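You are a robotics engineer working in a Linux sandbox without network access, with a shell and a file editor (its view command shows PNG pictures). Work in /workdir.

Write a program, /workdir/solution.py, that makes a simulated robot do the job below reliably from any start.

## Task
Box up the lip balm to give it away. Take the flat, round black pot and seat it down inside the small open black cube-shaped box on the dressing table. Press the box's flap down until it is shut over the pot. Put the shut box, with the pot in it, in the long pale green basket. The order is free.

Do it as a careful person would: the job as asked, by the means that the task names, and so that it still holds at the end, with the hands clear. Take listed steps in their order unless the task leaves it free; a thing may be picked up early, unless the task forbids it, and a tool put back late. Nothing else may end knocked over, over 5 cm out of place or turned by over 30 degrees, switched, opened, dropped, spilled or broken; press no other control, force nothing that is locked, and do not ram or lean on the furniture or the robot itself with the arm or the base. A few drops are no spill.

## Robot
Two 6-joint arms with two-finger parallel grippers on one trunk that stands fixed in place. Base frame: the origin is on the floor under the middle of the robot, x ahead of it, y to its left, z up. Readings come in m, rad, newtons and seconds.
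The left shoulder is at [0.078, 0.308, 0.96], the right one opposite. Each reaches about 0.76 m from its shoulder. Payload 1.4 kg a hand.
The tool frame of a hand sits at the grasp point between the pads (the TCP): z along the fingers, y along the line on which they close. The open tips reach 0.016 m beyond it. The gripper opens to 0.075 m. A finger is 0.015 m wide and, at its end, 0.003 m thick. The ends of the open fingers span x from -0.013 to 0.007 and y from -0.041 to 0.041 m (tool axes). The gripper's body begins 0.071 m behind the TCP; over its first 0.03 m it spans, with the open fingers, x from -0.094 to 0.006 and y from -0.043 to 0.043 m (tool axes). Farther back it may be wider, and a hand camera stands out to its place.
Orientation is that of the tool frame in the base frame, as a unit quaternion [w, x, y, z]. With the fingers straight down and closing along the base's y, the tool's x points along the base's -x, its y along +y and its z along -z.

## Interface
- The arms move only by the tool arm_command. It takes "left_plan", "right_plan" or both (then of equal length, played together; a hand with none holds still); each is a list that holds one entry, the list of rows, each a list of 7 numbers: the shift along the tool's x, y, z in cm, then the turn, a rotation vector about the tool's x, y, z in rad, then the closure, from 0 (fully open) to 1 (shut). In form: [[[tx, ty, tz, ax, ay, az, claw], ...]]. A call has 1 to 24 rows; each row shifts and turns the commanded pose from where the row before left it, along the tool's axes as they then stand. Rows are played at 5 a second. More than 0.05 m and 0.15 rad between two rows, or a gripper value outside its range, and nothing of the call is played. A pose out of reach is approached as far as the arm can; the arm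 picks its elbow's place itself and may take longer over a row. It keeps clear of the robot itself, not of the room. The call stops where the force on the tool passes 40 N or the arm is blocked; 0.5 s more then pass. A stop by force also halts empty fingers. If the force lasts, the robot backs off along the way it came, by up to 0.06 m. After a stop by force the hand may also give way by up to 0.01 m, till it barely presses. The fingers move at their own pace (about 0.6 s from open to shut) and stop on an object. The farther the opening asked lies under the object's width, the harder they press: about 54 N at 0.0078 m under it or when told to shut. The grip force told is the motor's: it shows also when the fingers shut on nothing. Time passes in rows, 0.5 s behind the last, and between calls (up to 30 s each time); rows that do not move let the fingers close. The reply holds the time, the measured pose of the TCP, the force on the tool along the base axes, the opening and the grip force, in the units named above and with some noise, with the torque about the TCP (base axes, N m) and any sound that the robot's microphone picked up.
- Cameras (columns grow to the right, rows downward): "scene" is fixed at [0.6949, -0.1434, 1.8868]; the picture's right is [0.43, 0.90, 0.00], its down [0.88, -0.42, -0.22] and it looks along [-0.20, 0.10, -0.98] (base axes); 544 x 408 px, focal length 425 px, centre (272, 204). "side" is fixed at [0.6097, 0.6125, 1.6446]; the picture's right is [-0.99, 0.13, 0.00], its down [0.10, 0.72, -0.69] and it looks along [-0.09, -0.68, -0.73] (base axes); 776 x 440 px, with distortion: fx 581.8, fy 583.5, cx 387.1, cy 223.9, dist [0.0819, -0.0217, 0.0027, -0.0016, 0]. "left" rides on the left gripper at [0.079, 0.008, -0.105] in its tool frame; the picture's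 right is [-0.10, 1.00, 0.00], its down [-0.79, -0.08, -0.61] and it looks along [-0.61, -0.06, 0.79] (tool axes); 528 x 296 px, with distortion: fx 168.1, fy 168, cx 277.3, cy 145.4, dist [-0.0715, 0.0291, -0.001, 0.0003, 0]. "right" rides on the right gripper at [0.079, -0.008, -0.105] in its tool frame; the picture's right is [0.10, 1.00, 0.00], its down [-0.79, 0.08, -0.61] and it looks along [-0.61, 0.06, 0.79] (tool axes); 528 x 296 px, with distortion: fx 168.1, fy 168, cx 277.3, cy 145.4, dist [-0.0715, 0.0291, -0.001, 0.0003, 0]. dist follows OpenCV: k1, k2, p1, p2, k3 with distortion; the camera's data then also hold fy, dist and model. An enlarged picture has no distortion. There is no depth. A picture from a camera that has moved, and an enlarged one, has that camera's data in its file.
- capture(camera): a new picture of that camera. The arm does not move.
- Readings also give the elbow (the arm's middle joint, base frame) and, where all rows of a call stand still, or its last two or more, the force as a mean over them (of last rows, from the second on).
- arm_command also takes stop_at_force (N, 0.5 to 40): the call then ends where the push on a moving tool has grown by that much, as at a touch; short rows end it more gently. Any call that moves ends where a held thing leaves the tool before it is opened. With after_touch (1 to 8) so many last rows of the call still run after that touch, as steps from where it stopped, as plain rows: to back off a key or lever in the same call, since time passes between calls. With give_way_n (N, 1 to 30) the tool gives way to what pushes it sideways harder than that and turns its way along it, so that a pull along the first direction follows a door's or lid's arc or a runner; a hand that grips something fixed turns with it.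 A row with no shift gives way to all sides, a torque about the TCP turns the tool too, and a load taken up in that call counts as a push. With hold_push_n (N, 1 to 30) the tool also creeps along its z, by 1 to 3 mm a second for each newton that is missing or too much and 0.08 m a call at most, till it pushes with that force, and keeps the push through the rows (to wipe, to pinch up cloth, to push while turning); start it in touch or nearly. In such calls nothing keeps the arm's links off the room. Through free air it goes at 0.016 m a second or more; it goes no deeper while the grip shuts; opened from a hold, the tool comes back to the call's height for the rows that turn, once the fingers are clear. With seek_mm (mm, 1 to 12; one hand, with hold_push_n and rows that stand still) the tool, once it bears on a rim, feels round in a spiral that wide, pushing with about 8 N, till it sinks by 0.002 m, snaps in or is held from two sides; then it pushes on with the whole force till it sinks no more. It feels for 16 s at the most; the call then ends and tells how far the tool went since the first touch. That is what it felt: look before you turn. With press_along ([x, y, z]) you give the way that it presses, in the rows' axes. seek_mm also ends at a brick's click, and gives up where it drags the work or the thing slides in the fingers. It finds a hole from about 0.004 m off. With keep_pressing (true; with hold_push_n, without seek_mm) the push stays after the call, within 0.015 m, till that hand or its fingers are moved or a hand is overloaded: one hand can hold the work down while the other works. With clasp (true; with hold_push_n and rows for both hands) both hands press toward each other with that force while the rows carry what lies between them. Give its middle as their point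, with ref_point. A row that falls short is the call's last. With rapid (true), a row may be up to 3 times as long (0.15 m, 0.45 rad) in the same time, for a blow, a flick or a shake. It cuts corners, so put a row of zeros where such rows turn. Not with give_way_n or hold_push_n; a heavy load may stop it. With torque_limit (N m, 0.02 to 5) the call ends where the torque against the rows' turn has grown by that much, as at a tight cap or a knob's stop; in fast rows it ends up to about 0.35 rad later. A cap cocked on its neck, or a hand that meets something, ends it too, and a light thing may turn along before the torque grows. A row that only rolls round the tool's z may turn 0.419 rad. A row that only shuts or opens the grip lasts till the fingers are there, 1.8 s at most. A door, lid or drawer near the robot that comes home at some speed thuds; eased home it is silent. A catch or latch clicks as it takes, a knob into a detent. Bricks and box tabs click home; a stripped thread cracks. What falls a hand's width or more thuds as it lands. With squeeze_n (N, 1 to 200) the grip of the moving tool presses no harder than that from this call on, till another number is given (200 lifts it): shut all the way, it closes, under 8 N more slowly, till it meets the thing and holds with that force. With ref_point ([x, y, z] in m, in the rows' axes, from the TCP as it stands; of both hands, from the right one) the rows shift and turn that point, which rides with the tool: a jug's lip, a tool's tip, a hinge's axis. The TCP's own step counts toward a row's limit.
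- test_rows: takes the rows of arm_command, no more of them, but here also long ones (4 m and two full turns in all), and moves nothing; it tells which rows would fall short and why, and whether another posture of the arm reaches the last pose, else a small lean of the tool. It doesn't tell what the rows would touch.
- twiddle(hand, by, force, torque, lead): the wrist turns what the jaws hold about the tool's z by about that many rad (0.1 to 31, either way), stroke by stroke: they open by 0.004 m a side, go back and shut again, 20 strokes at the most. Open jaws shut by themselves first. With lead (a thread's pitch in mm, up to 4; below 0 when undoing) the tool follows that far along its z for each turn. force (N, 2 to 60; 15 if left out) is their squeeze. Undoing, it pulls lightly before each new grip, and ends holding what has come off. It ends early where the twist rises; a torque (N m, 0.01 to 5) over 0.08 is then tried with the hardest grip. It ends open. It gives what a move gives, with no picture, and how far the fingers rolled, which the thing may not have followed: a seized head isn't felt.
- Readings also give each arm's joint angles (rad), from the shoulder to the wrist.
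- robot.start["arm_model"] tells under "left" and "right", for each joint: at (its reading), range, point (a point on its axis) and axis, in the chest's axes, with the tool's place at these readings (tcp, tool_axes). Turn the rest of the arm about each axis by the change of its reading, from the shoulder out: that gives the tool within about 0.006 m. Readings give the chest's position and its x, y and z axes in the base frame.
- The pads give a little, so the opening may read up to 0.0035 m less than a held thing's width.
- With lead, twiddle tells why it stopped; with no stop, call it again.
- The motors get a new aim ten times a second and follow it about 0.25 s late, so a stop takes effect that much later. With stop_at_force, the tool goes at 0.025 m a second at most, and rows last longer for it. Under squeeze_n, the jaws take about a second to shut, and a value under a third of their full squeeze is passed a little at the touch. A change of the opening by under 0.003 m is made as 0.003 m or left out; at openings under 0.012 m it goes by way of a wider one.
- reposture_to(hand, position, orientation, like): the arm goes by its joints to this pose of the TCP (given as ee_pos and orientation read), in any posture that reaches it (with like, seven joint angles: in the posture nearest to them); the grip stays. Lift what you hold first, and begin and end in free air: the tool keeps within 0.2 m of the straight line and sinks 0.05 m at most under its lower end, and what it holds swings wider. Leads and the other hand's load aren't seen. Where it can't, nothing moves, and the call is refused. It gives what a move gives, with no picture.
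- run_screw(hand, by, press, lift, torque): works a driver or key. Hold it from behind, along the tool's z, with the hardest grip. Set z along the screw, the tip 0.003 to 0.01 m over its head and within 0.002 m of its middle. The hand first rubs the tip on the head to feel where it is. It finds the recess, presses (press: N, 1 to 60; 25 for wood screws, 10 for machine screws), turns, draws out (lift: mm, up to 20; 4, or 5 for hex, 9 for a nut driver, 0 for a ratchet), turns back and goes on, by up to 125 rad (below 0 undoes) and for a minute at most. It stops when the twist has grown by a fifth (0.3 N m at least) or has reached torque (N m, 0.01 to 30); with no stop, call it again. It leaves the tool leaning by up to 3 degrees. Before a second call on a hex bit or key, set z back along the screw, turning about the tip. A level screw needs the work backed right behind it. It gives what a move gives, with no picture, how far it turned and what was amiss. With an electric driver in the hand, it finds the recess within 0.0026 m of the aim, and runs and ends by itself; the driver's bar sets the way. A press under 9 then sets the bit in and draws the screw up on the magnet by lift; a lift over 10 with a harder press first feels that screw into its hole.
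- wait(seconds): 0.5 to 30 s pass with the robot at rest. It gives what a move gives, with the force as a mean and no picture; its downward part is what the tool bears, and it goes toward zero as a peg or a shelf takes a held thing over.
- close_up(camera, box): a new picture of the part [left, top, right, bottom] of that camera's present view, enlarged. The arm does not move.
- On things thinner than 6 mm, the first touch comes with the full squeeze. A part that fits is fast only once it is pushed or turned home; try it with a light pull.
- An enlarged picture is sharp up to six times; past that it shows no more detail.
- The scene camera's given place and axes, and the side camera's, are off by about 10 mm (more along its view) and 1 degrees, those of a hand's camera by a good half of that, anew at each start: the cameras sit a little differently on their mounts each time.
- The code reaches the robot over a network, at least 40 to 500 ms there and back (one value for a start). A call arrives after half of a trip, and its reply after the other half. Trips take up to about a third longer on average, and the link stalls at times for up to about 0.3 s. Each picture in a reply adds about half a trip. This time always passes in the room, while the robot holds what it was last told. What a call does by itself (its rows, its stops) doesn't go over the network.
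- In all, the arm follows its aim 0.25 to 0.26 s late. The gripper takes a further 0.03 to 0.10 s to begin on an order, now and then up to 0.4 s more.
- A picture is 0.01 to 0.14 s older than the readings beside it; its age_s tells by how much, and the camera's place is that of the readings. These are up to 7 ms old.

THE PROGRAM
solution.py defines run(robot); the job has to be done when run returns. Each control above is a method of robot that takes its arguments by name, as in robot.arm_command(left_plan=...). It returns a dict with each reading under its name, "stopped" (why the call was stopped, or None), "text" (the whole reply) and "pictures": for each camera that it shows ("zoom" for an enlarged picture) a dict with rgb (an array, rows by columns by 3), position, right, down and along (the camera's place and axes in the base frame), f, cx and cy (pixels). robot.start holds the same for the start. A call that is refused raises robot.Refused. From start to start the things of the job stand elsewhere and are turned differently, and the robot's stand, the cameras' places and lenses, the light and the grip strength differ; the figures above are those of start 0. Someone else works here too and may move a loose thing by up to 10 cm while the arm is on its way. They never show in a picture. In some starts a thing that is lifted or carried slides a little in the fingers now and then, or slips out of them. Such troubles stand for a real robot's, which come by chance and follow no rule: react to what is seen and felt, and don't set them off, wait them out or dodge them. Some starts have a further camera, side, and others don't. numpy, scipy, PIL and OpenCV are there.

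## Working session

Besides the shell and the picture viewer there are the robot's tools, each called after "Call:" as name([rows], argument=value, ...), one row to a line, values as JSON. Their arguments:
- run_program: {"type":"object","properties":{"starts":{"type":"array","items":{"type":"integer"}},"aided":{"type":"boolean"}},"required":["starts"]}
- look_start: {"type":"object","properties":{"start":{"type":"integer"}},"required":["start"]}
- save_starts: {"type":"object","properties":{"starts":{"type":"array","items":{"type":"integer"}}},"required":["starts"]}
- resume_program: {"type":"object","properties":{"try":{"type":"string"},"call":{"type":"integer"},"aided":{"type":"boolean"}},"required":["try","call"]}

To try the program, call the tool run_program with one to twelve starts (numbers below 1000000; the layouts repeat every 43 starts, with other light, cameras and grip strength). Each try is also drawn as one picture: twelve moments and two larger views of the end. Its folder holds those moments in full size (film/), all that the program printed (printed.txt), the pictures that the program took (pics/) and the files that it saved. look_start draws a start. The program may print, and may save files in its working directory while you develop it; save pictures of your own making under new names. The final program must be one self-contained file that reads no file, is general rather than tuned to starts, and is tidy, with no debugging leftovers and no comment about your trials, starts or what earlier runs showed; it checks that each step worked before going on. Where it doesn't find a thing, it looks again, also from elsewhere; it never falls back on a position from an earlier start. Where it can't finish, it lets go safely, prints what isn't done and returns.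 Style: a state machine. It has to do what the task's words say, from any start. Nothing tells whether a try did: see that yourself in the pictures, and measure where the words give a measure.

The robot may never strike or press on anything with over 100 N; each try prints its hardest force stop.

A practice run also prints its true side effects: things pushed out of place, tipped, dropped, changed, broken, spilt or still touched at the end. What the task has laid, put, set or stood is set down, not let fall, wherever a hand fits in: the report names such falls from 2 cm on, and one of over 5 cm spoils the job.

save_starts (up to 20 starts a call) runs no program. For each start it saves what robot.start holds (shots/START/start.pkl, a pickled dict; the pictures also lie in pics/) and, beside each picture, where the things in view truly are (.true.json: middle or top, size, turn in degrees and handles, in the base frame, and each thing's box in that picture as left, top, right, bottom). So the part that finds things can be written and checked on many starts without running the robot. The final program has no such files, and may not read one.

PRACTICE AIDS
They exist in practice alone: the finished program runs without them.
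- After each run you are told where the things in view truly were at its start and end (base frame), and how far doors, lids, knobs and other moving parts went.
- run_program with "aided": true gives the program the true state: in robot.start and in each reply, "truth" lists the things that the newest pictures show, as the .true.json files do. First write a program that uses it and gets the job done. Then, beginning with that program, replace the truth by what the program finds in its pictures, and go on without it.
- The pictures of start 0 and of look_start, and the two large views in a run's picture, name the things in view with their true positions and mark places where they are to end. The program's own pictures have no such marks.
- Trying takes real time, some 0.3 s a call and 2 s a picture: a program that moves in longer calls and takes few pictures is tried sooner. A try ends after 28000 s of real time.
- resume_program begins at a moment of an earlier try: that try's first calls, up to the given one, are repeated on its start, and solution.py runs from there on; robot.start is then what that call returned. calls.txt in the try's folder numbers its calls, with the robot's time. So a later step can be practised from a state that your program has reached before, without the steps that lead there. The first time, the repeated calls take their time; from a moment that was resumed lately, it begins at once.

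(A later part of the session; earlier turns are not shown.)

```bash
cd /workdir && cat src/10_geom.py src/20_vision.py
```

```text
"""Box up the lip balm: pot into the box, flap shut, box into the green basket.

The scene camera gives a map of the table. Each hand camera ties its arm to that
map at the thing to be handled. A planner picks the hand, the grip and the way,
and a state machine (class Job) runs the steps and checks each one.
Poses are 4 x 4 matrices; lengths are in metres and angles in radians.
"""
from collections import namedtuple
from contextlib import suppress
from functools import partial
from itertools import compress

import cv2
import numpy as np
from scipy.ndimage import map_coordinates
from scipy.spatial.transform import Rotation

TABLE = 0.75
POT_RADIUS, POT_HEIGHT = 0.0185, 0.027
BOX_HALF, BOX_HEIGHT, FLAP_LENGTH = 0.0216, 0.0416, 0.0435
POT_WIDTH, BOX_WIDTH, WALL_WIDTH = 2 * POT_RADIUS, 2 * BOX_HALF, 0.001
FLAP_OPEN = np.radians(105)
BASKET_HEIGHT, BASKET_FLOOR = 0.056, 0.002
GREEN_HALF, WHITE_HALF = np.array([0.1275, 0.0415]), np.array([0.128, 0.088])
FULL_OPENING = 0.075


class Trouble(Exception):
    """A step did not work out; the job is surveyed anew."""


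class Unseen(Trouble):
    """A picture does not show the thing sought."""


class Unclear(Unseen):
    """A picture shows something there, but too poorly to go by."""


class Slipped(Trouble):
    """The load has left the fingers."""


# ------------------------------------------------------------------ geometry

def turn(axis, angle):
    """Rotation matrices about axis 0, 1 or 2, for any array of angles."""
    angle = np.asarray(angle, float)
    i, j = (axis + 1) % 3, (axis + 2) % 3
    R = np.zeros(angle.shape + (3, 3))
    R[..., axis, axis] = 1
    R[..., i, i] = R[..., j, j] = np.cos(angle)
    R[..., j, i], R[..., i, j] = np.sin(angle), -np.sin(angle)
    return R


def frame(R, p):
    p = np.asarray(p, float)
    T = np.zeros(np.broadcast_shapes(R.shape[:-2], p.shape[:-1]) + (4, 4))
    T[..., :3, :3], T[..., :3, 3], T[..., 3, 3] = R, p, 1
    return T


def upright(x, y, z, yaw):
    return frame(turn(2, yaw), np.stack(np.broadcast_arrays(x, y, z), -1))


def moved(T, shift):
    return frame(T[..., :3, :3], T[..., :3, 3] + shift)


def raised(T, height):
    return moved(T, [0, 0, height])


def inverse(T):
    R = np.swapaxes(T[..., :3, :3], -1, -2)
    return frame(R, -(R @ T[..., :3, 3:])[..., 0])


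def carry(T, points):
    """Points (n x 3) of the frame T, seen from outside it."""
    return points @ np.swapaxes(T[..., :3, :3], -1, -2) + T[..., None, :3, 3]


def from_step(step):
    return frame(Rotation.from_rotvec(step[3:6]).as_matrix(), step[:3])


def to_step(T):
    return np.r_[T[:3, 3], Rotation.from_matrix(T[:3, :3]).as_rotvec()]


def yaw_of(T):
    return np.arctan2(T[..., 1, 0], T[..., 0, 0])


def tilt_of(T):
    return np.arccos(np.clip(T[..., 2, 2], -1, 1))


def wrap(angle, period=2 * np.pi):
    return (angle + period / 2) % period - period / 2


def tool_axes(heading, pitch):
    """Fingers leaning from straight down toward `heading`, closing level."""
    return turn(2, heading) @ turn(1, -np.asarray(pitch)) @ np.diag([-1.0, 1, -1])


def straight(start, end, step=0.01):
    """Poses along the straight line after `start`, up to `end`."""
    change = to_step(inverse(start) @ end)
    count = int(max(np.linalg.norm(change[:3]) / step, np.linalg.norm(change[3:]) / 0.07)) + 1
    return np.array([start @ from_step(change * (i + 1) / count) for i in range(count)])


def grid(*axes):
    return [a.ravel() for a in np.meshgrid(*axes, indexing="ij")]


def corners(x, y, z):
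    return np.stack(grid(x, y, z), 1).astype(float)


def slopes(function, x, step=1e-5):
    """A function's value at x and its Jacobian there."""
    value = function(x)
    return value, np.stack([(function(x + d) - value) / step for d in np.eye(len(x)) * step], 1)


# -------------------------------------------------------------------- shapes
# A shape is a list of convex parts. Glossy faces look pale when seen at a glancing angle,
# so flat parts have a normal and round ones an axis. The box's hinge lies on its +x side.

Part = namedtuple("Part", "points normal axis", defaults=[None, None])
UP = np.array([0, 0, 1.0])
QUARTERS = upright(0, 0, 0, np.arange(4) * np.pi / 2)
HINGE = np.array([0.0211, 0, BOX_HEIGHT])
# Sections of a finger: z, front x, back x, inner and outer y beyond half the opening.
FINGER = np.array([[16, 6.6, -4, 0.1, 2.8], [13, 6.8, -8.5, 0, 3.3], [-11, 6.8, -27.2, 0.4, 7.5],
                   [-38, 7.1, -54.1, 2.7, 18.5], [-62, 7.1, -94, 2.7, 28]]) / 1000
FINGERTIP = np.array([0.0068, 0, 0.016])


def flap_axes(angle):
    """From the hinge along the flap, and out of its outer face."""
    return (np.array([-np.cos(angle), 0, np.sin(angle)]),
            np.array([np.sin(angle), 0, np.cos(angle)]))


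def box_shape(angle):
    sides = [-BOX_HALF, BOX_HALF]
    wall = corners([BOX_HALF], sides, [0, BOX_HEIGHT - 0.0005])
    parts = [Part(wall @ R.T, R[:, 0]) for R in turn(2, np.arange(4) * np.pi / 2)]
    parts.append(Part(corners(sides, sides, [BOX_HEIGHT - 0.0005])))
    along, out = flap_axes(angle)
    flap = HINGE + corners([-0.001, FLAP_LENGTH], sides, [-0.0004, 0.0004]) @ np.array(
        [along, [0, 1, 0], out])
    return parts + [Part(flap, out), Part(flap, -out)]


def pot_shape(_=None):
    rim = turn(2, np.arange(40) * np.pi / 20)[:, :, 0]
    rings = [(0.0018, 0), (0.0006, 0.0012), (0, 0.017), (0, POT_HEIGHT - 0.0012), (0.001, POT_HEIGHT)]
    rings = [rim * (POT_RADIUS - less) + z * UP for less, z in rings]
    return [Part(np.vstack(rings), axis=UP), Part(np.vstack(rings[-2:]))]


def basket_shape(_=None):
    bend = turn(2, np.radians([0, 30, 60, 90]))[:, :2, 0] * 0.012
    rings = [(0.009, 0), (0, BASKET_HEIGHT - 0.004), (0.001, BASKET_HEIGHT)]
    return [Part(np.array([[*(sign * (GREEN_HALF - less - 0.012 + step)), z] for less, z in rings
                           for sign in corners([-1, 1], [-1, 1], [0])[:, :2] for step in bend]))]


def finger_sections(opening, side):
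    return np.array([corners([front, back], [side * (opening / 2 + inner), side * (opening / 2 + outer)], [z])
                     for z, front, back, inner, outer in FINGER])


def finger_shape(opening, roots=False):
    spans = [(0, 3), (2, 4), (3, 5)][:3 if roots else 2]
    return [Part(np.vstack(finger_sections(opening, side)[a:b])) for side in (-1, 1) for a, b in spans]


def gripper_shape(opening):
    body = Part(corners([-0.094, 0.004], [-0.05, 0.05], [-0.09, -0.056]))
    return finger_shape(opening, roots=True) + [body]


def placed(T, shape):
    return [Part(carry(T, part.points)) for part in shape]


# -------------------------------------------------------------------- vision

Fit = namedtuple("Fit", "pose angle doubt hits share flap", defaults=[0])
NO_FIT = Fit(None, 0, None, 0, 0)
DARK_FACING = 0.45


def camera_pose(picture):
    axes = np.array([picture["right"], picture["down"], picture["along"]]).T
    return frame(Rotation.from_matrix(axes).as_matrix(), picture["position"])


def painted(size, polygons):
    mask = np.zeros(size, "u1")
    for polygon in polygons:
        cv2.fillConvexPoly(mask, np.round(polygon * 8).astype("i4"), 1, shift=3)
    return mask


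class View:
    """A picture without distortion, in which the things sought are dark."""

    def __init__(self, picture, pose):
        self.rgb, self.pose = picture["rgb"], pose
        self.f, self.centre = picture["f"], np.array([picture["cx"], picture["cy"]]) - 0.5
        self.tone = cv2.GaussianBlur(self.rgb.astype("f").mean(2), (0, 0), 0.6)
        self.light = np.percentile(self.tone, 75)
        self.covered = np.zeros(self.tone.shape, "u1")

    def project(self, points):
        local = (points - self.pose[:3, 3]) @ self.pose[:3, :3]
        return self.centre + self.f * local[..., :2] / np.maximum(local[..., 2:], 0.01)

    def on_level(self, pixels, z):
        """Where the rays through these pixels meet the level z."""
        flat = (np.asarray(pixels, float) - self.centre) / self.f
        rays = flat @ self.pose[:3, :2].T + self.pose[:3, 2]
        return self.pose[:3, 3] + rays * (z - self.pose[2, 3]) / rays[..., 2:]

    def sample(self, image, pixels, outside=np.nan):
        pixels = pixels.astype("f")
        return cv2.remap(image, pixels[..., 0], pixels[..., 1], cv2.INTER_LINEAR, borderValue=outside)

    def hull(self, points):
        """The outline of convex points: their order, its corners and outward normals."""
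        pixels = self.project(points)
        order = cv2.convexHull(pixels.astype("f"), returnPoints=False)[:, 0]
        sides = pixels[np.roll(order, -1)] - pixels[order]
        return order, pixels[order], sides[:, ::-1] * [1, -1] / (np.hypot(*sides.T)[:, None] + 1e-9)

    def mask(self, parts):
        return painted(self.tone.shape, [self.hull(part.points)[1] for part in parts])

    def cover(self, parts, margin):
        """Leave out of account where these parts lie in the picture."""
        self.covered |= cv2.dilate(self.mask(parts), np.ones((2 * margin + 1,) * 2, "u1"))

    def darkness(self):
        return np.clip((0.5 - self.tone / self.light) / 0.2, 0, 1).astype("f")

    def shades(self, points):
        """How light the picture is at those of the points that show; the table is about 1."""
        pixels = self.project(points)[None]
        return self.sample(self.tone, pixels, 0)[self.sample(self.covered, pixels, 1) == 0] / self.light


def facing(part, eye):
    """How squarely a part faces an eye: 1 for full on, 0 for edge on."""
    sight = eye - part.points.mean(0)
    sight = sight / np.linalg.norm(sight)
    if part.axis is not None:
        return np.linalg.norm(np.cross(part.axis, sight))
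    return 1 if part.normal is None else part.normal @ sight


def outline(view, shape, pose):
    """Points on the shape's free outline, as weights of its corners; their normals; and how many of
    them should show. A glancing part may look dark or pale, so its inner or its outer edge shows."""
    eye = carry(inverse(pose), view.pose[None, :3, 3])[0]
    points = carry(pose, np.vstack([part.points for part in shape]))
    firsts = np.cumsum([0] + [len(part.points) for part in shape])
    seen = [(first, facing(part, eye) > DARK_FACING, *view.hull(points[first:last]))
            for part, first, last in zip(shape, firsts, firsts[1:]) if facing(part, eye) > 0.1]
    weights, normals, due = [], [], 0
    for first, sure, order, hull, out in seen:
        lengths = np.hypot(*(np.roll(hull, -1, 0) - hull).T)
        ends = np.cumsum(lengths)
        run = np.arange(2, ends[-1], max(3, ends[-1] / 150))
        side = np.searchsorted(ends, run)
        left = ((ends[side] - run) / lengths[side])[:, None]
        own = np.eye(len(points))[first + order]
        weight = left * own[side] + (1 - left) * np.roll(own, -1, 0)[side]
        beyond = view.project(weight @ points) + 3.5 * out[side]
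        free = view.sample(view.covered, beyond[None], 1)[0] == 0
        for other, dark, _, other_hull, other_out in seen:
            if other != first:
                clear = ((beyond[:, None] - other_hull) * other_out).sum(2).max(1) > 2.5
                free, sure = (free & clear, sure) if dark else (free, sure & clear)
        weights.append(weight[free])
        normals.append(out[side][free])
        due += (free.sum() + (free & sure).sum()) / 2
    return np.vstack(weights), np.vstack(normals), due


def find_edges(view, pixels, normals, reach):
    """How far along each normal the picture turns from dark to light, and whether it does."""
    steps = np.arange(-reach - 5, reach + 5.01, 0.5)
    rays = pixels[:, None] + normals[:, None] * steps[:, None]
    sideways = (normals[:, ::-1] * [1, -1])[:, None]
    profile = sum(view.sample(view.tone, rays + k * sideways) for k in (-1, 0, 1)) / 3
    i = np.arange(10, len(steps) - 10)
    rise = np.nan_to_num((profile[:, i + 2] - profile[:, i - 2]) / (profile[:, i - 5] + 25), nan=-1)
    best = i[(rise * np.exp(-0.5 * (steps[i] / reach) ** 2)).argmax(1)]
    window = np.nan_to_num(np.take_along_axis(profile, best[:, None] + np.arange(-9, 10), 1))
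    dark, light = window[:, :3].mean(1), window[:, -3:].mean(1)
    lit = (window[:, 3:-3] - dark[:, None]) / np.maximum(light - dark, 1)[:, None]
    fine = 3 - (lit.sum(1) - (lit[:, 0] + lit[:, -1]) / 2) / 2
    return steps[best] + fine + 0.25, (light > 1.4 * dark + 8) & (abs(fine) < 1) & (window.min(1) > 0)


def match(view, shape, pose, spread, scales=(1,)):
    """Slide the shape over the picture to where it is dark inside and light around."""
    dark = np.clip(np.log(0.6 * view.light / (view.tone + 1)) / 2, 0, 1)
    dark = np.where(view.covered, 0.4, dark).astype("f")
    eye, best = view.pose[:3, 3], (-np.inf, pose)
    sure = [facing(part, carry(inverse(pose), eye[None])[0]) > DARK_FACING for part in shape]
    for scale in scales:
        trial = moved(pose, (pose[:3, 3] - eye) * (scale - 1))
        hulls = [np.clip(view.hull(part.points)[1], -500, 1300) for part in placed(trial, shape)]
        low = np.vstack(hulls).min(0).astype(int) - 10
        size = np.vstack(hulls).max(0).astype(int) + 11 - low
        whole = painted(size[::-1], [hull - low for hull in hulls])
        inside = painted(size[::-1], [hull - low for hull in compress(hulls, sure)])
        around = cv2.dilate(whole, np.ones((15, 15), "u1")) - whole
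        pattern = inside / max(inside.sum(), 1) - around / around.sum()
        pixel = max((trial[:3, 3] - eye) @ view.pose[:3, 2], 0.03) / view.f
        reach = int(3 * spread / pixel)
        window = cv2.warpAffine(dark, np.c_[np.eye(2), reach - low], (size + 2 * reach).tolist(), borderValue=0.4)
        scores = cv2.matchTemplate(window, pattern.astype("f"), cv2.TM_CCORR)
        shifts = (np.indices(scores.shape)[::-1].transpose(1, 2, 0) - reach) * pixel
        scores = scores - 0.03 * (shifts ** 2).sum(2) / spread ** 2
        peak = np.unravel_index(scores.argmax(), scores.shape)
        if scores[peak] > best[0]:
            best = scores[peak], moved(trial, view.pose[:3, :2] @ shifts[peak])
    return best


def fit(view, shape_at, pose, angle, spread, reaches=(10, 5, 2.5, 2.5)):
    """Lay a shape's outline on the picture's edges. `spread` tells how freely the pose
    (shift and turn in its own axes) and the shape's one free measure may change."""
    spread, x = np.array(spread, float), np.zeros(7)
    shape = shape_at(angle)
    rest = np.vstack([part.points for part in shape])

    def pixels_at(x):
        points = rest if x[6] == 0 else np.vstack([part.points for part in shape_at(angle + x[6])])
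        return view.project(carry(pose @ from_step(x), weights @ points))

    for reach in reaches:
        weights, normals, due = outline(view, shape_at(angle + x[6]), pose @ from_step(x))
        if len(weights) < 12:
            return NO_FIT
        start = pixels_at(x)
        offsets, clear = find_edges(view, start, normals, reach)
        for scale in (reach, reach / 2, reach / 4, reach / 5):
            miss, J = slopes(lambda x: ((pixels_at(x) - start) * normals).sum(1) - offsets, x)
            trust = clear / (1 + (miss / scale) ** 2) ** 2
            certainty = J.T * trust @ J + np.diag(spread ** -2)
            x = x - np.linalg.solve(certainty, J.T @ (trust * miss) + x / spread ** 2)
    hits = int((clear & (abs(miss) < 0.9)).sum())
    return Fit(pose @ from_step(x), angle + x[6], np.linalg.inv(certainty)[:6, :6], hits, hits / due)


def close_up(robot, camera, pose, point, span):
    """A view about `span` high around a point, by a camera at `pose`."""
    lens = robot.start["pictures"][camera]
    size = np.array(lens["rgb"].shape[1::-1])
    local = carry(inverse(pose), np.array([point]))[0]
    local[2] = max(local[2], 0.03)
    half = size / 2 * np.clip(span * lens["f"] / local[2] / size[1], 1 / 6, 0.98)
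    middle = np.clip([lens["cx"], lens["cy"]] + lens["f"] * local[:2] / local[2], half, size - half)
    box = [int(v) for v in np.r_[middle - half, middle + half]]
    return View(robot.close_up(camera=camera, box=box)["pictures"]["zoom"], pose)
```

```bash
cd /workdir && cat src/30_arm.py src/40_survey.py src/45_table.py
```

```text
# ----------------------------------------------------------------------- arm

UPPER_ARM, FOREARM, FOREARM_BEND = 0.264, np.hypot(0.245, 0.06), np.arctan2(0.06, 0.245)
WRIST_TO_TCP = np.array([0.044, 0, 0.1663])
JOINT_LOW = np.array([-2.58, -1.535, 0.035, -1.535, 0.035, -2.059])
JOINT_HIGH = np.array([3.01, 2.059, 3.054, 1.535, 3.106, 2.059])
ROW_UNITS = np.array([100, 100, 100, 1, 1, 1])
ROW_GRAIN = np.array([100, 100, 100, 1000, 1000, 1000])
# How far each joint trails its command, going down and going up.
JOINT_LAG = np.array([[-4, -14, -12, -8, -5, -5], [4, 14, 6, 8, 5, 5]]) / 1000
SHOULDER = np.eye(6)[1]
HOP = np.array([0.042, 0.042, 0.042, 0.02, 0.015, 0.01, 0.005, 0, 0, 0])
PARKED = np.array([-0.8, 0.1, 1.72, 1.32, np.pi / 2, 0])


class Arm:
    """One arm with its gripper and camera, moved in the map's frame.

    `error` holds six joint offsets and a shift that turn the readings into the
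    true pose on the map; a Kalman filter learns them from what the camera sees."""

    def __init__(self, robot, name):
        self.robot, self.name = robot, name
        self.side = 1 if name == "left" else -1
        self.base = np.array(robot.start["chest position"]) + [0.06, 0.3 * self.side, 0]
        self.read(robot.start)
        self.aim = self.forward(self.q)
        self.lead, self.hopping = np.zeros(6), False
        self.closure, self.clicked = 0.0, False
        self.mount = inverse(self.aim) @ camera_pose(robot.start["pictures"][name])
        self.calibrated = False
        self.forget()

    def forget(self):
        self.error, self.seen_at = np.zeros(9), None
        self.doubt = np.diag([0.015, 0.02, 0.02, 0.03, 0.03, 0.03, 0.022, 0.022, 0.004]) ** 2

    def read(self, reply):
        self.opening = reply[self.name + "_grip_width"]
        self.q = np.array(reply[self.name + "_joint angles"])[[0, 1, 3, 4, 5, 6]]
        axes = Rotation.from_quat(np.roll(reply[self.name + "_orientation"], -1)).as_matrix()
        self.sharpen(frame(axes, reply[self.name + "_ee_pos"]))

    def sharpen(self, pose):
        """Refine the joint angles with a reading of the tool's pose, which is steadier."""
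        weight = np.array([10, 10, 10, 1, 1, 1])
        miss, J = slopes(lambda q: to_step(inverse(pose) @ self.forward(q)) * weight, self.q)
        self.q = self.q - np.linalg.solve(J.T @ J + np.eye(6), J.T @ miss)

    def forward(self, q):
        q = np.moveaxis(q, -1, 0)
        R = turn(2, -self.side * q[0])
        p = self.base + R @ [0.02, 0, 0]
        for angle, link in ((q[1], [0, 0, UPPER_ARM]), (q[2] - np.pi / 2, [0.245, 0, 0.06]),
                            (q[3] - np.pi / 2, [0, 0, -0.074])):
            R = R @ turn(1, angle)
            p = p + R @ link
        R = R @ turn(0, self.side * (q[4] - np.pi / 2)) @ turn(2, self.side * q[5]) @ tool_axes(0, 0)
        return frame(R, p + R @ WRIST_TO_TCP)

    def backward(self, T):
        """Joint angles for poses, and the room (m) left to the arm's limits; below 0 is out of reach."""
        R = T[..., :3, :3]
        wrist = T[..., :3, 3] - R @ WRIST_TO_TCP - self.base
        swing = np.arctan2(wrist[..., 1], wrist[..., 0])
        M = turn(2, -swing) @ R @ tool_axes(0, 0)
        tilt = np.arctan2(M[..., 0, 2], M[..., 2, 2])
        out = np.hypot(wrist[..., 0], wrist[..., 1]) - 0.02 + 0.074 * np.sin(tilt)
        up = wrist[..., 2] + 0.074 * np.cos(tilt)
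        span = np.hypot(out, up)
        bend = np.arccos(np.clip((span ** 2 - UPPER_ARM ** 2 - FOREARM ** 2) / (2 * UPPER_ARM * FOREARM), -1, 1))
        shoulder = np.arctan2(out, up) - np.arctan2(FOREARM * np.sin(bend), UPPER_ARM + FOREARM * np.cos(bend))
        elbow = bend + FOREARM_BEND
        q = np.stack([-self.side * swing, shoulder, elbow, tilt + np.pi - shoulder - elbow,
                      np.pi / 2 - self.side * np.arcsin(np.clip(M[..., 1, 2], -1, 1)),
                      self.side * np.arctan2(M[..., 1, 0], M[..., 1, 1])], -1)
        slack = np.minimum(q - JOINT_LOW, JOINT_HIGH - q).min(-1)
        return q, np.minimum(UPPER_ARM + FOREARM - 0.003 - span, 0.2 * (slack - 0.05))

    def pose_at(self, q, error=None):
        error = self.error if error is None else error
        return moved(self.forward(q + error[:6]), error[6:])

    def joints_for(self, T):
        q, room = self.backward(moved(T, -self.error[6:]))
        return q - self.error[:6], room

    def bearing(self, places):
        return np.arctan2(places[..., 1] - self.base[1], places[..., 0] - self.base[0])

    def above(self, T, height):
        """A higher pose, leaning a little more so that it stays within reach."""
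        swing = turn(2, self.bearing(T[..., :3, 3]))
        lean = swing @ turn(1, -1.1 * height) @ np.swapaxes(swing, -1, -2)
        return frame(lean @ T[..., :3, :3], T[..., :3, 3] + [0, 0, height])

    @property
    def pose(self):
        return self.pose_at(self.q)

    def command(self, aims, **options):
        """Send tool poses, as the arm itself reckons them, row by row."""
        for first in range(0, len(aims), 24):
            rows = []
            for aim in aims[first:first + 24]:
                row = np.round(to_step(inverse(self.aim) @ aim) * ROW_UNITS * ROW_GRAIN) / ROW_GRAIN
                rows.append([*row.tolist(), self.closure])
                self.aim = self.aim @ from_step(row / ROW_UNITS)
            reply = self.robot.arm_command(**{self.name + "_plan": [rows]}, **options)
            self.read(reply)
            self.clicked |= "click" in reply["text"]
            if reply["stopped"]:
                self.aim, self.lead, self.hopping = self.forward(self.q), np.zeros(6), False
                kind = Slipped if "left the tool" in reply["stopped"] else Trouble
                raise kind(f"the {self.name} arm was stopped: {reply['stopped']}")

    def run_joints(self, goals, **options):
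        """Go through joint angles, leading each moving joint by what it trails."""
        rows, last = [], self.q
        for goal in goals:
            change = goal - last
            self.lead = np.where(abs(change) < 3e-4, self.lead, np.where(change > 0, JOINT_LAG[1], JOINT_LAG[0]))
            travel = np.linalg.norm(self.forward(goal)[:3, 3] - self.forward(last)[:3, 3])
            count = int(max(abs(change).sum() / 0.16, travel / 0.03)) + 1
            rows += [last + change * (i + 1) / count + self.lead for i in range(count)]
            last = goal
        aims, previous = [], self.aim
        for aim in self.forward(np.array(rows)):
            step = to_step(inverse(previous) @ aim)
            too_long = np.linalg.norm(step[:3]) > 0.048 or np.linalg.norm(step[3:]) > 0.145
            aims += list(straight(previous, aim, 0.03)) if too_long else [aim]
            previous = aim
        self.command(aims + [previous] * 2, **options)
        self.lead, self.hopping = rows[-1] - self.q, False

    def follow(self, poses):
        goals, room = self.joints_for(poses)
        if room.min() < -0.003:
            raise Trouble(f"a pose is out of the {self.name} arm's reach")
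        self.run_joints(goals)

    def descend(self, goal):
        """Get over the goal early, then come straight down onto it."""
        height = self.pose[2, 3] - goal[2, 3]
        self.follow(np.array([self.above(goal, h) for h in np.linspace(0.8 * height, 0, int(abs(height) / 0.007) + 2)]))

    def rise(self, height, slant=0):
        """Go up, with this sideways shift for each metre, or as nearly so as the reach allows."""
        way = [moved(self.above(self.pose, h), h * slant) for h in np.arange(0.01, height + 0.005, 0.01)]
        goals, room = self.joints_for(np.array(way))
        self.run_joints(goals if room.min() > -0.003 else [self.q - SHOULDER * height / 0.55])

    def steer(self, point, target):
        """The change of shoulder and wrist that brings a point of the tool onto a target."""
        now, J = slopes(lambda q: carry(self.pose_at(q), point[None])[0], self.q)
        change = np.zeros(6)
        change[[1, 3, 4]] = np.linalg.solve(J[:, [1, 3, 4]], target - now)
        return change

    def aim_joints(self, aims):
        self.command(list(self.forward(np.array(aims))))
        self.lead = aims[-1] - self.q

    def settle(self, point, target, within, tries, short=0):
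        """Bring a point of the tool to where `short` more of the shoulder takes it onto a target.
        Small steps stick, so the hand hops and lands anew, aiming off by part of its last miss.
        Returns whether it stood right already."""
        for count in range(tries):
            miss = self.steer(point, target) - SHOULDER * short
            if 0.2 * abs(miss[3:5]).max() < within and abs(miss[1]) < 0.0045:
                return count == 0
            aim = self.q + (self.lead + 0.65 * miss if self.hopping else SHOULDER * JOINT_LAG[1] + miss)
            self.aim_joints([aim - SHOULDER * up for up in HOP])
            self.hopping = True
        return False

    def dip(self, angle):
        """Lower the hand by the shoulder alone, which keeps the wrist as it is."""
        self.aim_joints([self.q + self.lead + SHOULDER * angle * part for part in (0.35, 0.7, 1, 1, 1)])

    def grip(self, opening, squeeze=200):
        """Set the fingers and wait till they stand still."""
        self.closure = float(np.clip(1 - opening / FULL_OPENING, 0, 1))
        for _ in range(5):
            before = self.opening
            self.command([self.aim] * 6, squeeze_n=squeeze)
            if min(abs(self.opening - before), abs(self.opening - opening)) < 0.001:
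                break

    def view(self, point, span):
        """A close-up of a point, both in the tool's frame."""
        view = close_up(self.robot, self.name, self.mount, point, span)
        view.cover(gripper_shape(self.opening + 0.001), 3)
        return view

    def view_map(self, point, span):
        """A close-up of a point, both in the map's frame."""
        view = self.view(carry(inverse(self.pose), np.array([point]))[0], span)
        view.pose = self.pose @ self.mount
        return view

    def calibrate(self):
        """Find how the camera really sits, from the open fingers against a light ground."""
        view = close_up(self.robot, self.name, self.mount, [-0.008, 0, -0.003], 0.1)
        shape = finger_shape(self.opening)
        guesses = [match(view, shape, np.eye(4), 0.02, [scale])[1] for scale in (0.88, 0.94, 1, 1.06, 1.12)]
        view.cover([Part(np.vstack(finger_sections(self.opening, side)[3:])) for side in (-1, 1)], 3)
        from_camera = placed(inverse(self.mount), shape)
        found = max((fit(view, lambda _: from_camera, pose @ self.mount, 0, [0.02] * 3 + [0.007] * 3 + [1e-6])
                     for pose in guesses), key=lambda found: found.hits)
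        if found.share > 0.55:
            self.mount = self.mount @ inverse(found.pose) @ self.mount
            self.calibrated = True

    def learn(self, found, pose, spread):
        """Square a thing's pose in the tool's frame with its pose on the map, known to
        `spread`. Returns its bettered pose, or None if the two cannot be squared."""
        if self.seen_at is not None:
            change = abs(self.q - self.seen_at)
            self.doubt += np.diag(np.r_[0.002 + 0.03 * change, [0.0005 + 0.008 * change[:3].sum()] * 3]) ** 2
        self.seen_at = self.q
        miss, J = slopes(lambda e: to_step(inverse(pose) @ self.pose_at(self.q, e) @ found.pose), self.error)
        mapped = np.diag(spread) ** 2
        gain = np.linalg.inv(J @ self.doubt @ J.T + found.doubt + np.diag([0.0002] * 3 + [0.008] * 3) ** 2 + mapped)
        if miss @ gain @ miss > 50:
            return None
        self.error = self.error - self.doubt @ J.T @ gain @ miss
        self.doubt = self.doubt - self.doubt @ J.T @ gain @ J @ self.doubt
        return pose @ from_step(mapped @ gain @ miss)


# -------------------------------------------------------------------- survey

CELL, MAP_LOW, MAP_HIGH = 0.004, np.array([0.3, -0.7]), np.array([1.0, 0.6])
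CELLS = np.stack(np.meshgrid(*map(np.arange, MAP_LOW, MAP_HIGH, [CELL] * 2), indexing="ij"), -1)


def from_above(view, image, z):
    """A picture laid out on the map's cells at the level z."""
    return view.sample(image, view.project(np.dstack([CELLS, np.full(CELLS.shape[:2], z)])), 0)


def patches(mask):
    """The outlines of a mask's patches, the largest first."""
    found = cv2.findContours(mask.astype("u1"), cv2.RETR_EXTERNAL, cv2.CHAIN_APPROX_NONE)[0]
    return sorted((outline[:, 0] for outline in found), key=cv2.contourArea, reverse=True)


def distances(mask):
    """Each cell's distance from a mask, below 0 inside it."""
    outside, inside = (cv2.distanceTransform(m.astype("u1"), cv2.DIST_L2, 5) for m in (mask == 0, mask != 0))
    return np.where(mask, 0.5 - inside, np.minimum(outside, 200) - 0.5) * CELL


def look_up(field, points):
    """A field over the map's cells, read at any points."""
    cells = np.moveaxis((points[..., :2] - MAP_LOW) / CELL, -1, 0)
    return map_coordinates(field, cells, order=1, mode="nearest")


def roughness(view):
    """How fast the brightness changes, against what grain and soft shadows make."""
    level = np.log(cv2.GaussianBlur(view.tone, (0, 0), 0.9) + 8)
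    change = np.hypot(*np.gradient(level))
    return change / (0.012 + 2.5 * np.median(change[view.tone > np.percentile(view.tone, 60)]))


def greenness(view, blur):
    """How much greener each pixel is than the light ones mostly are."""
    red, green, blue = np.log(cv2.GaussianBlur(view.rgb.astype("f"), (0, 0), blur) + 8).transpose(2, 0, 1)
    tint = green - 0.65 * red - 0.35 * blue
    return (tint - np.median(tint[view.tone > np.percentile(view.tone, 60)])) * (view.darkness() < 0.5)


def table_top(view):
    """How far each cell lies beyond the table's front edge, where floor turns to light top."""
    light = from_above(view, ((greenness(view, 1.2) > -0.07) & (view.darkness() == 0)).astype("f"), TABLE)
    ys = np.linspace(-0.4, 0.4, 100)
    xs, leans = grid(np.arange(0.35, 0.8, 0.002), np.linspace(-0.08, 0.08, 17))
    lines = np.stack(np.broadcast_arrays(xs[:, None] + leans[:, None] * ys, ys), -1)
    steps = sum(look_up(light, lines + [d, 0]) - look_up(light, lines - [d, 0]) for d in (0.003, 0.01, 0.025))
    best = steps.mean(1).argmax()
    return CELLS @ [1, -leans[best]] - xs[best]


def find_rectangle(field, half, bands):
    """Where a rectangle fits a field best. Each band (from, to, weight) runs along its sides."""
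    offsets = np.stack(np.meshgrid(*[np.arange(-45, 46) * CELL] * 2, indexing="ij"), -1)
    best = -np.inf, None
    for yaw in np.radians(np.arange(0, 180, 2)):
        beyond = (abs(offsets @ turn(2, yaw)[:2, :2]) - half).max(-1)
        masks = [((beyond > low) & (beyond < high), weight) for low, high, weight in bands]
        scores = cv2.filter2D(field, -1, sum(mask * weight / mask.sum() for mask, weight in masks))
        if scores.max() > best[0]:
            best = scores.max(), upright(*CELLS.reshape(-1, 2)[scores.argmax()], TABLE, yaw)
    return best


def find_green_basket(view, top):
    tint = np.clip(from_above(view, greenness(view, 1.2), TABLE + 0.04), -0.02, 0.06) * top
    without_holes = cv2.morphologyEx(tint, cv2.MORPH_CLOSE, cv2.getStructuringElement(cv2.MORPH_ELLIPSE, (17, 17)))
    return find_rectangle(without_holes, GREEN_HALF, [(-1, 0, 1), (0, 0.02, -1)])


def find_white_basket(view, top):
    slots = np.clip(from_above(view, roughness(view), TABLE + 0.03), 0, 4) * top
    return find_rectangle(slots, WHITE_HALF, [(-0.018, 0.002, 1), (0.006, 0.02, -0.5), (-0.05, -0.022, -0.5)])


def dark_spots(view, top):
    """Places on the table where something small and black stands."""
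    dark = from_above(view, view.darkness() * (1 - view.covered), TABLE + 0.025) > 0.25
    for patch in patches(cv2.morphologyEx(dark.astype("u1"), cv2.MORPH_OPEN, np.ones((5, 5)))):
        middle, size, _ = cv2.minAreaRect(patch)
        if 0.018 < min(size) * CELL and max(size) * CELL < 0.11 and top[round(middle[1]), round(middle[0])]:
            yield np.r_[MAP_LOW + CELL * np.array(middle[::-1]), TABLE]


class Thing:
    """A thing on the map. Its frame lies in the middle of its base."""

    angle, span, freedom = 0.0, 0.09, (0.1, 1e-4)
    spread = np.array([0.0015, 0.0015, 0, 0, 0, 0.02])
    # While it is in doubt which way it faces: how well each quarter turn fits the pictures so far.
    votes = None

    def __init__(self, pose, doubt=0):
        self.pose, self.spread = pose, np.maximum(self.spread, np.array([1, 1, 0, 0, 0, 4]) * doubt)

    @property
    def place(self):
        return self.pose[:3, 3]

    @property
    def peak(self):
        return self.place[2] + max(part.points[:, 2].max() for part in self.shape_at(self.angle))

    def fit(self, view, pose, angle, spread, tilt=0.05):
        """Find the thing in a view, within about `spread` of a guess."""
        scales = (0.9, 0.95, 1, 1.05, 1.1) if spread > 0.012 else (1,)
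        return self.refine(view, match(view, self.shape_at(angle), pose, spread, scales)[1], angle, spread, tilt)

    def refine(self, view, pose, angle, spread, tilt):
        return fit(view, self.shape_at, pose, angle, [2 * spread] * 3 + [tilt, tilt, *self.freedom])


class Pot(Thing):
    name, height, top, shape_at = "pot", POT_HEIGHT, POT_HEIGHT, staticmethod(pot_shape)
    spread, freedom = np.array([0.0015, 0.0015, 0, 0, 0, 10]), (1e-4, 1e-4)
    squeezes, give, pivots = (22,), (0.001, 0.001, 0.005, 0.01, 0.01), ()

    def blocks(self):
        return [block(self.pose, [-POT_RADIUS, -POT_RADIUS, 0], [POT_RADIUS, POT_RADIUS, POT_HEIGHT])]


class Box(Thing):
    name, height, top, shape_at = "box", 0.06, BOX_HEIGHT, staticmethod(box_shape)
    angle, span, freedom = FLAP_OPEN, 0.115, (0.1, 0.06)
    # The card keeps a dent from a firm grip, so the fingers meet it slowly; in a light one the box may pivot.
    squeezes, give, pivots = (7.5, 13), (0.005, 0.005, 0.005, 0.06, 0.06), (-0.15, 0.15, -0.3, 0.3)

    def blocks(self):
        return box_blocks(self.pose, self.angle)

    def fit(self, view, pose, angle, spread, tilt=0.05):
        """Also tells how much dark the flap accounts for. Seen edge on, it does not show, so the top
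        must agree too: shut, it is plain with a white label in its middle; open, it is a black hole."""
        found = super().fit(view, pose, angle, spread, tilt)
        if found.hits == 0:
            return found
        whole, body = (view.mask(placed(found.pose, box_shape(a))) for a in (found.angle, 0))
        dark = np.clip((0.57 - view.tone / view.light) / 0.2, -1, 1)
        found = found._replace(flap=dark[whole > (body | view.covered)].sum() / max(body.sum(), 1))
        top, middle = (view.shades(carry(found.pose, square(half, BOX_HEIGHT))) for half in (0.018, 0.006))
        if len(middle) < 200:
            return found
        darkest, median, lightest = np.percentile(top, [10, 50, 75])
        label = np.percentile(middle, 97) > max(0.33, 2.2 * median)
        eye = carry(inverse(found.pose), view.pose[None, :3, 3])[0]
        from_behind = facing(box_shape(found.angle)[-2], eye) > 0.3
        looks_open = darkest < 0.05 and not label and self.angle > 0
        looks_shut = label and not from_behind
        if looks_open if found.angle < 0.3 else looks_shut:
            return NO_FIT
        return found._replace(share=found.share + 0.3 * (label and lightest < 1.5 * darkest + 0.05))

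    @staticmethod
    def filled(view, pose):
        """Whether a view from above shows the pot's lid in the black of the open box; None if it cannot tell."""
        lid = carry(pose, square(0.008, POT_HEIGHT))
        shades = view.shades(lid)
        if facing(Part(lid, UP), view.pose[:3, 3]) < 0.8 or not len(shades) or 0.05 < np.median(shades) < 0.09:
            return None
        return np.median(shades) > 0.05


class Basket(Thing):
    name, height, shape_at, span = "basket", 0.08, staticmethod(basket_shape), 0.22
    spread = np.array([0.006, 0.006, 0, 0, 0, 0.04])

    def fit(self, view, pose, angle, spread, tilt=0.05):
        """Goes by tint. The slots and the inside show many edges, so the fit is begun from several places."""
        view.tone, view.light = np.clip(120 - 1600 * greenness(view, 1.5), 20, 140).astype("f"), 125
        starts = pose @ upright(*grid([0, -0.015, 0.015], [0, -0.012, 0.012]), 0, 0)
        fits = [self.refine(view, start, angle, spread, tilt) for start in starts]
        return max(fits + [super().fit(view, pose, angle, spread, tilt)], key=lambda found: found.hits * found.share)

    def holds(self, place):
        return beyond_rim(self.pose, GREEN_HALF, place) < 0


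def square(half, z):
    return corners(*[np.linspace(-half, half, 17)] * 2, [z])


def block(pose, low, high):
    return inverse(pose), (np.array(high) + low) / 2, (np.array(high) - low) / 2


def box_blocks(pose, angle, hollow=False):
    """The box's flap, and its body or just its side walls, as blocks to keep clear of."""
    along, out = flap_axes(angle)
    flap = frame(np.array([along, [0, -1, 0], out]).T, HINGE)
    spans = [(-0.035, WALL_WIDTH - BOX_HALF), (BOX_HALF - WALL_WIDTH, 0.035)] if hollow else [(-BOX_HALF, BOX_HALF)]
    return [block(pose @ flap, [0, -BOX_HALF, -0.002], [FLAP_LENGTH, BOX_HALF, 0.001])] + [
        block(pose, [-BOX_HALF, low, 0], [BOX_HALF, high, BOX_HEIGHT]) for low, high in spans]


def beyond_rim(pose, half, points):
    """How far points lie outside a basket's rim, seen from above."""
    local = abs((points[..., :2] - pose[:2, 3]) @ pose[:2, :2]) - half
    return np.maximum(local[..., 0], local[..., 1])


class Table:
    """The table with its baskets and clutter, as the scene camera shows them."""

    def __init__(self, view):
        self.inward = table_top(view)
        score, pose = find_white_basket(view, self.inward > 0)
        self.others = [(pose, WHITE_HALF)] if score > 1 else []
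        rough = from_above(view, roughness(view) + 9 * view.darkness(), TABLE + 0.01) > 2.5
        self.rough = rough & (self.inward > 0.02) | (from_above(view, np.ones_like(view.tone), TABLE) < 0.5)
        self.basket = self.clutter = None

    @property
    def baskets(self):
        return self.others + ([(self.basket.pose, GREEN_HALF)] if self.basket else [])

    def mark_clutter(self, things):
        """Whatever else shows on the table, besides the baskets and these things."""
        rough = self.rough
        for pose, half in self.baskets:
            rough = rough & (beyond_rim(pose, half, CELLS) > 0.03)
        for thing in things:
            rough = rough & (np.linalg.norm(CELLS - thing.place[:2], axis=-1) > 0.07)
        self.clutter = distances(cv2.morphologyEx(rough.astype("u1"), cv2.MORPH_OPEN, np.ones((2, 2))))

    def floor_at(self, place):
        inside = any(beyond_rim(pose, half, place) < 0 for pose, half in self.baskets)
        return TABLE + BASKET_FLOOR * inside

    def free_around(self, places):
        """How much bare table there is around places."""
        rims = [beyond_rim(pose, half, places) for pose, half in self.baskets]
        return np.min([look_up(self.inward, places), look_up(self.clutter, places), *rims], 0)

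    def gaps(self, points, blocks):
        """How near sets of points (..., n, 3) come to the table, each basket and each block."""
        height = points[..., 2] - TABLE
        gaps = [np.minimum(np.maximum(height, -0.01 - look_up(self.inward, points)),
                           np.maximum(height - 0.02, look_up(self.clutter, points)))]
        for pose, half in self.baskets:
            out = beyond_rim(pose, half, points)
            wall = 0.011 - 0.005 * np.minimum(height / BASKET_HEIGHT, 1)
            gaps.append(np.maximum(np.maximum(out, -out - wall), height - BASKET_HEIGHT))
        for back, middle, half in blocks:
            local = abs(points @ back[:3, :3].T + back[:3, 3] - middle) - half
            gaps.append(np.maximum(np.maximum(local[..., 0], local[..., 1]), local[..., 2]))
        return np.stack([gap.min(-1) for gap in gaps], -1)

    def walls_between(self, eye, place):
        """The walls that lie between an eye and a place in a basket."""
        walls = []
        for pose, half in self.baskets:
            for side, (out, along) in zip(pose @ QUARTERS, [half, half[::-1]] * 2):
                if beyond_rim(pose, half, place) < 0 and carry(inverse(side), eye[None])[0, 0] > out:
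                    walls.append(Part(carry(side, corners([out - 0.009, out], [-along, along], [0, BASKET_HEIGHT]))))
        return walls

    def hidden(self, cameras, place):
        """How much of a small thing is behind a basket's wall or out of view, for each of these cameras."""
        points = place + corners([-0.017, 0.017], [-0.017, 0.017], [0.003, 0.018])
        x, y, z = carry(inverse(cameras), points).T
        rays = points[:, None] + (cameras[:, None, None, :3, 3] - points[:, None]) * np.linspace(0, 1, 40)[:, None]
        walled = self.gaps(rays, [])[..., 1:].min(-1, initial=1) < 0.003
        return (walled | ((abs(x) > 1.3 * z) | (abs(y) > 0.82 * z)).T).mean(1)
```

```bash
cd /workdir && cat t_mc.py; cat mk.sh; cat tr.sh; cat src/x_log.py
```

```text
import sys,mock,solution as S,numpy as np
from multiprocessing import Pool
def one(s):
    j=mock.job(s); rng=np.random.default_rng(s); B=j.box.pose; off=j.arms[0].error[6:]; out=[]
    while len(out)<int(sys.argv[1]):
        a=rng.uniform(0,6.283); d=rng.uniform(.04,.1); P=S.upright(*(B[:2,3]+d*np.array([np.cos(a),np.sin(a)])),.75,S.yaw_of(B)+rng.uniform(-.6,.6))
        true=P[:3,3]-off+[0,0,.02]; r=min(np.linalg.norm(true-[.078,k*.308,.96]) for k in(1,-1))
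        if j.table.free_around(P[None,:3,3])[0]<.04 or r>.765: continue
        g=[p for arm in j.arms for p in j.planner.take_box(arm,P,S.FLAP_OPEN,j.pot.blocks())]
        c=S.cheapest(g).cost; w=j.planner.work_left(j.arms,j.takings(),P,S.FLAP_OPEN) if c==np.inf else 0
        out.append((s,*true[:2],np.degrees(S.wrap(S.yaw_of(P))),r,c,w))
    return out
if __name__=='__main__':
    R=np.vstack(Pool(2).map(one,range(43))); bad=R[(R[:,5]==np.inf)&(R[:,6]==np.inf)]
    np.set_printoptions(precision=3,suppress=True); print(len(R),len(bad),(R[:,5]>8).sum()); print(bad[:,:5]); np.save('/tmp/bad.npy',bad)
#!/bin/bash
cd /workdir; ./build.sh 10_geom.py 20_vision.py 30_arm.py 40_survey.py 45_table.py 50_plan.py 60_job.py "$@" && python3 -c "import solution"
#!/bin/bash
# compact trace: states and troubles
for d in runs/$1_start${2:-*}; do echo "== $d"; awk '/^[A-Z_]+ t=/{ if($1!="SURVEY"&&$1!="RECOVER"&&$1!="CHOOSE") printf "%s ", tolower($1) (NF>3?"("substr($4,1,1)" "$5")":"") } /!!/{sub(/^ *!! /,""); printf "\n   !%d %s\n", NR, substr($0,1,130)} /^Done|^Not done|Traceback/{print substr($0,1,80)}' $d/out.txt | awk '{k=$0; sub(/![0-9]+ /,"",k); if(!(k in s)||s[k]<2) print; s[k]++}'; done


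# ---- dev logging (not part of the final program)
import pickle,sys,time,traceback
np.set_printoptions(precision=1,suppress=True,linewidth=200)
U=np.array([1000,1000,1000,57.3,57.3,57.3]); IMS=[]; LOG=[]; DEV={'truth':{}}
def draw(view,shape,pose,covered):
    im=(255*(view.rgb/255)**.6).astype('u1').copy()
    try:
        w,n,_=outline(view,shape,pose); P=view.project(carry(pose,w@np.vstack([p.points for p in shape]))); o,c=find_edges(view,P,n,2.5)
        for p,oo,cc in zip(P,o,c): cv2.circle(im,(int(p[0]+.5),int(p[1]+.5)),1,(0,255,0) if cc and abs(oo)<.9 else (255,0,0) if cc else (0,100,255),-1)
    except Exception as e: pass
    return im
def note(im,text):
    im=cv2.resize(im,(int(im.shape[1]*222/im.shape[0]),222),interpolation=cv2.INTER_AREA)[:,:396].copy(); cv2.putText(im,f'{len(IMS)} {text}',(4,14),0,.5,(255,255,0),1); IMS.append(im)
def dump():
    for k in range(0,len(IMS),30):
        ims=IMS[k:k+30]; M=np.zeros((222*((len(ims)+4)//5),396*5,3),'u1')
        for i,im in enumerate(ims): M[222*(i//5):222*(i//5+1),396*(i%5):396*(i%5)+im.shape[1]]=im
        cv2.imwrite(f'm{k//30}.jpg',M[...,::-1])
    pickle.dump(LOG,open('log.pkl','wb'))
FITS=[]; _fit=fit
def fit(view,shape_at,pose,angle,spread,**a):
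    F=_fit(view,shape_at,pose,angle,spread,**a); FITS.append((view,shape_at,pose,angle,view.covered,F if F.hits else None,view.pose)); return F
def flush(tag):
    views=[]
    for f in FITS:
        if not any(f[0] is v for v in views): views.append(f[0])
    for v in views:
        fs=[f for f in FITS if f[0] is v]; b=max(fs,key=lambda f:f[5].share if f[5] else -1); F=b[5]
        print('    #%d %s'%(len(IMS),tag),' '.join('%.2f'%f[5].share if f[5] else '-' for f in (fs if len(fs)<12 else [b])),('hits %d fl %.0f sd %s'%(F.hits,np.degrees(F.angle),np.sqrt(np.diag(F.doubt))[:3]*1000)) if F else '')
        LOG.append(dict(n=len(IMS),tag=tag,jpg=cv2.imencode('.png',v.rgb)[1],f=v.f,c=v.centre+.5,pose=v.pose,cov=np.packbits(b[4]),guess=[(f[2],f[3]) for f in fs],fit=F and tuple(F),truth=dict(DEV['truth'])))
        note(draw(v,b[1](F.angle if F else b[3]),F.pose if F else b[2],b[4]),tag)
    FITS.clear()
def tr():
    T=DEV['truth']; return ' '.join('%s=%s'%(k.split()[-1],T[k].get('now') if 'flap' in k else (T[k].get('centre'),T[k].get('yaw'),T[k].get('tilt'))) for k in('lip balm pot','lip balm box','lip balm box flap') if k in T)
def dd(T,arm): return 'p%.0f sw%.0f'%(np.degrees(pitch_of(T)),np.degrees(wrap(yaw_of(T)+np.pi-arm.bearing(T[:3,3]))))
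def hook(cls,name,before=None,after=None):
    f=getattr(cls,name)
    def g(self,*a,**k):
        if before: before(self,*a,**k)
        try: r=f(self,*a,**k)
        except Exception as e:
            flush(name)
            if not getattr(e,'told',0): print('  !! %s in %s: %s'%(type(e).__name__,name,e)); e.told=1
            raise
        if after: after(self,r,*a,**k)
        return r
    g.__name__=name; setattr(cls,name,g)
for n in('survey','search','get_bearings','choose','move_box','fetch_pot','seat_pot','shut_flap','deliver','recover','give_up','finish'):
    hook(Job,n,lambda j,n=n:print(n.upper(),'t=%.0f real=%.0f'%(DEV.get('t',0),time.time()-DEV['t0']),('%s %.1f w=%s'%(j.plan.arm.name,j.plan.cost,j.plan.width)) if n in('move_box','fetch_pot','shut_flap','deliver') else ''))
def _id(j,r,*a):
    flush('scene'); b=j.box; print('  pot',j.pot and j.pot.place*1000,'box',b and (b.place*1000,round(np.degrees(yaw_of(b.pose))),round(np.degrees(b.angle)),b.votes is not None and b.votes*100),'packed',j.packed,'shut',j.shut,'|',tr())
hook(Job,'spot_things',after=_id)
_fil=Box.filled
def _filled(v,p): print('    filled %.3f'%np.median(np.r_[0,v.shades(carry(p,square(.008,POT_HEIGHT)))])); return _fil(v,p)
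Box.filled=staticmethod(_filled)
hook(Arm,'calibrate',after=lambda a,r:flush('cal '+a.name))
hook(Job,'sight',after=lambda j,r,arm,th,*a:flush(arm.name[0]+' '+th.name))
hook(Arm,'learn',lambda a,F,M,sp:print('      miss',to_step(inverse(M)@a.pose@F.pose)*U,'yaw %.0f'%np.degrees(yaw_of(M))))
def _fl(j): DEV['h']=j.load.held
def _fl2(j,r):
    flush('held'); g=inverse(j.load.held); print('      slid',to_step(inverse(DEV['h'])@j.load.held)*U,'tip',carry(g,FINGERTIP[None])[0]*1000,'pitch %.0f'%np.degrees(pitch_of(g)),'w %.1f'%(j.load.arm.opening*1000),tr())
hook(Job,'feel_load',_fl,_fl2)
hook(Job,'take',lambda j,p,th,h:print('  take',th.name,dd(th.pose@p.grip,p.arm),'tip',carry(p.grip,FINGERTIP[None])[0]*1000))
hook(Job,'set_down',lambda j,p,h,m:print('  set_down',p.goal[:3,3]*1000,dd(p.goal@p.grip,j.load.arm),'cost %.1f tilt %.0f'%(p.cost,np.degrees(pitch_of(p.grip)-pitch_of(inverse(j.load.held))))))
hook(Job,'let_go',lambda j,*a,**k:print('  let_go at',(j.load.arm.pose@j.load.held)[:3,3]*1000,'in box',(inverse(j.box.pose)@j.load.arm.pose@j.load.held)[:3,3]*1000))
def _st(a,r,p,t,w,n,short=0): m=a.steer(p,t)-SHOULDER*short; print('      settle',r,np.array([m[3]*200,m[4]*200,m[1]*550]),'calls',DEV['n']-DEV['n0'])
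hook(Arm,'settle',lambda a,*k:DEV.update(n0=DEV['n']),_st)
def _dip(a,r,x): j=DEV['job']; print('      dip %.1f'%(x*1000),'lead %.0f'%(a.lead[1]*1000),(inverse(j.box.pose)@a.pose@(j.load.held[:,3] if j.load else np.r_[FINGERTIP,1]))[:3]*1000,a.clicked)
hook(Arm,'dip',after=_dip)
def _lp(j,r,*a): F=LOG[-1]['fit']; print('      lowered',r,F and to_step(inverse(F[0])@j.load.held)[:3]*1000,'box moved',F and to_step(inverse(j.box.pose)@j.load.arm.pose@F[0])*U,tr())
hook(Job,'lower_pot',after=_lp)
hook(Job,'over_box',after=lambda j,r:print('  over_box',dd(r,j.load.arm),'hinge rel %.0f'%np.degrees(wrap(yaw_of(j.box.pose)-yaw_of(r)-np.pi))))
hook(Planner,'lookout',after=lambda p,r,arm,pose,th,*a:print('      lookout',dd(r,arm),'tip',(carry(r,FINGERTIP[None])[0]-th.place)*1000,'low %.0f'%(1000*(carry(r,hand_points(arm.opening))[:,2].min()-th.peak))))
def _g0(a,*k): DEV['p0']=a.pose
def _g1(a,r,o,*k):
    if o==0: print('      grip moved hand',(a.pose[:3,3]-DEV['p0'][:3,3])*1000)
hook(Arm,'grip',_g0,_g1)
class Spy:
    def __init__(s,r): s.r=r; s.start=r.start; s.Refused=r.Refused
    def __getattr__(s,n):
        def g(**k):
            r=getattr(s.r,n)(**k); DEV['n']+=1
            if 't' in r: DEV['t']=r['t']
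            if 'truth' in r and r.get('pictures'): DEV['truth']={t['name']:t for t in r['truth']}
            if n=='capture': LOG.append(dict(tag='capture',pic=r['pictures']['scene'],fit=None,truth=dict(DEV['truth'])))
            if n=='arm_command':
                ex=[l for l in r['text'].split('\n') if not l.startswith(('t:','left_','right_','chest')) and 'joints allow' not in l]
                if ex: print('   says',ex)
            return r
        return g
def run(robot):
    out=sys.stdout; sys.stdout=open('out.txt','w',buffering=1); DEV.update(t0=time.time(),n=0)
    try: DEV['job']=j=Job(Spy(robot)); j.run()
    except Exception: traceback.print_exc(file=sys.stdout)
    finally: flush('end'); dump(); print('setbacks',j.setbacks,'moves',j.moves,'delivered',j.delivered,'calls',DEV['n'],file=out)
```

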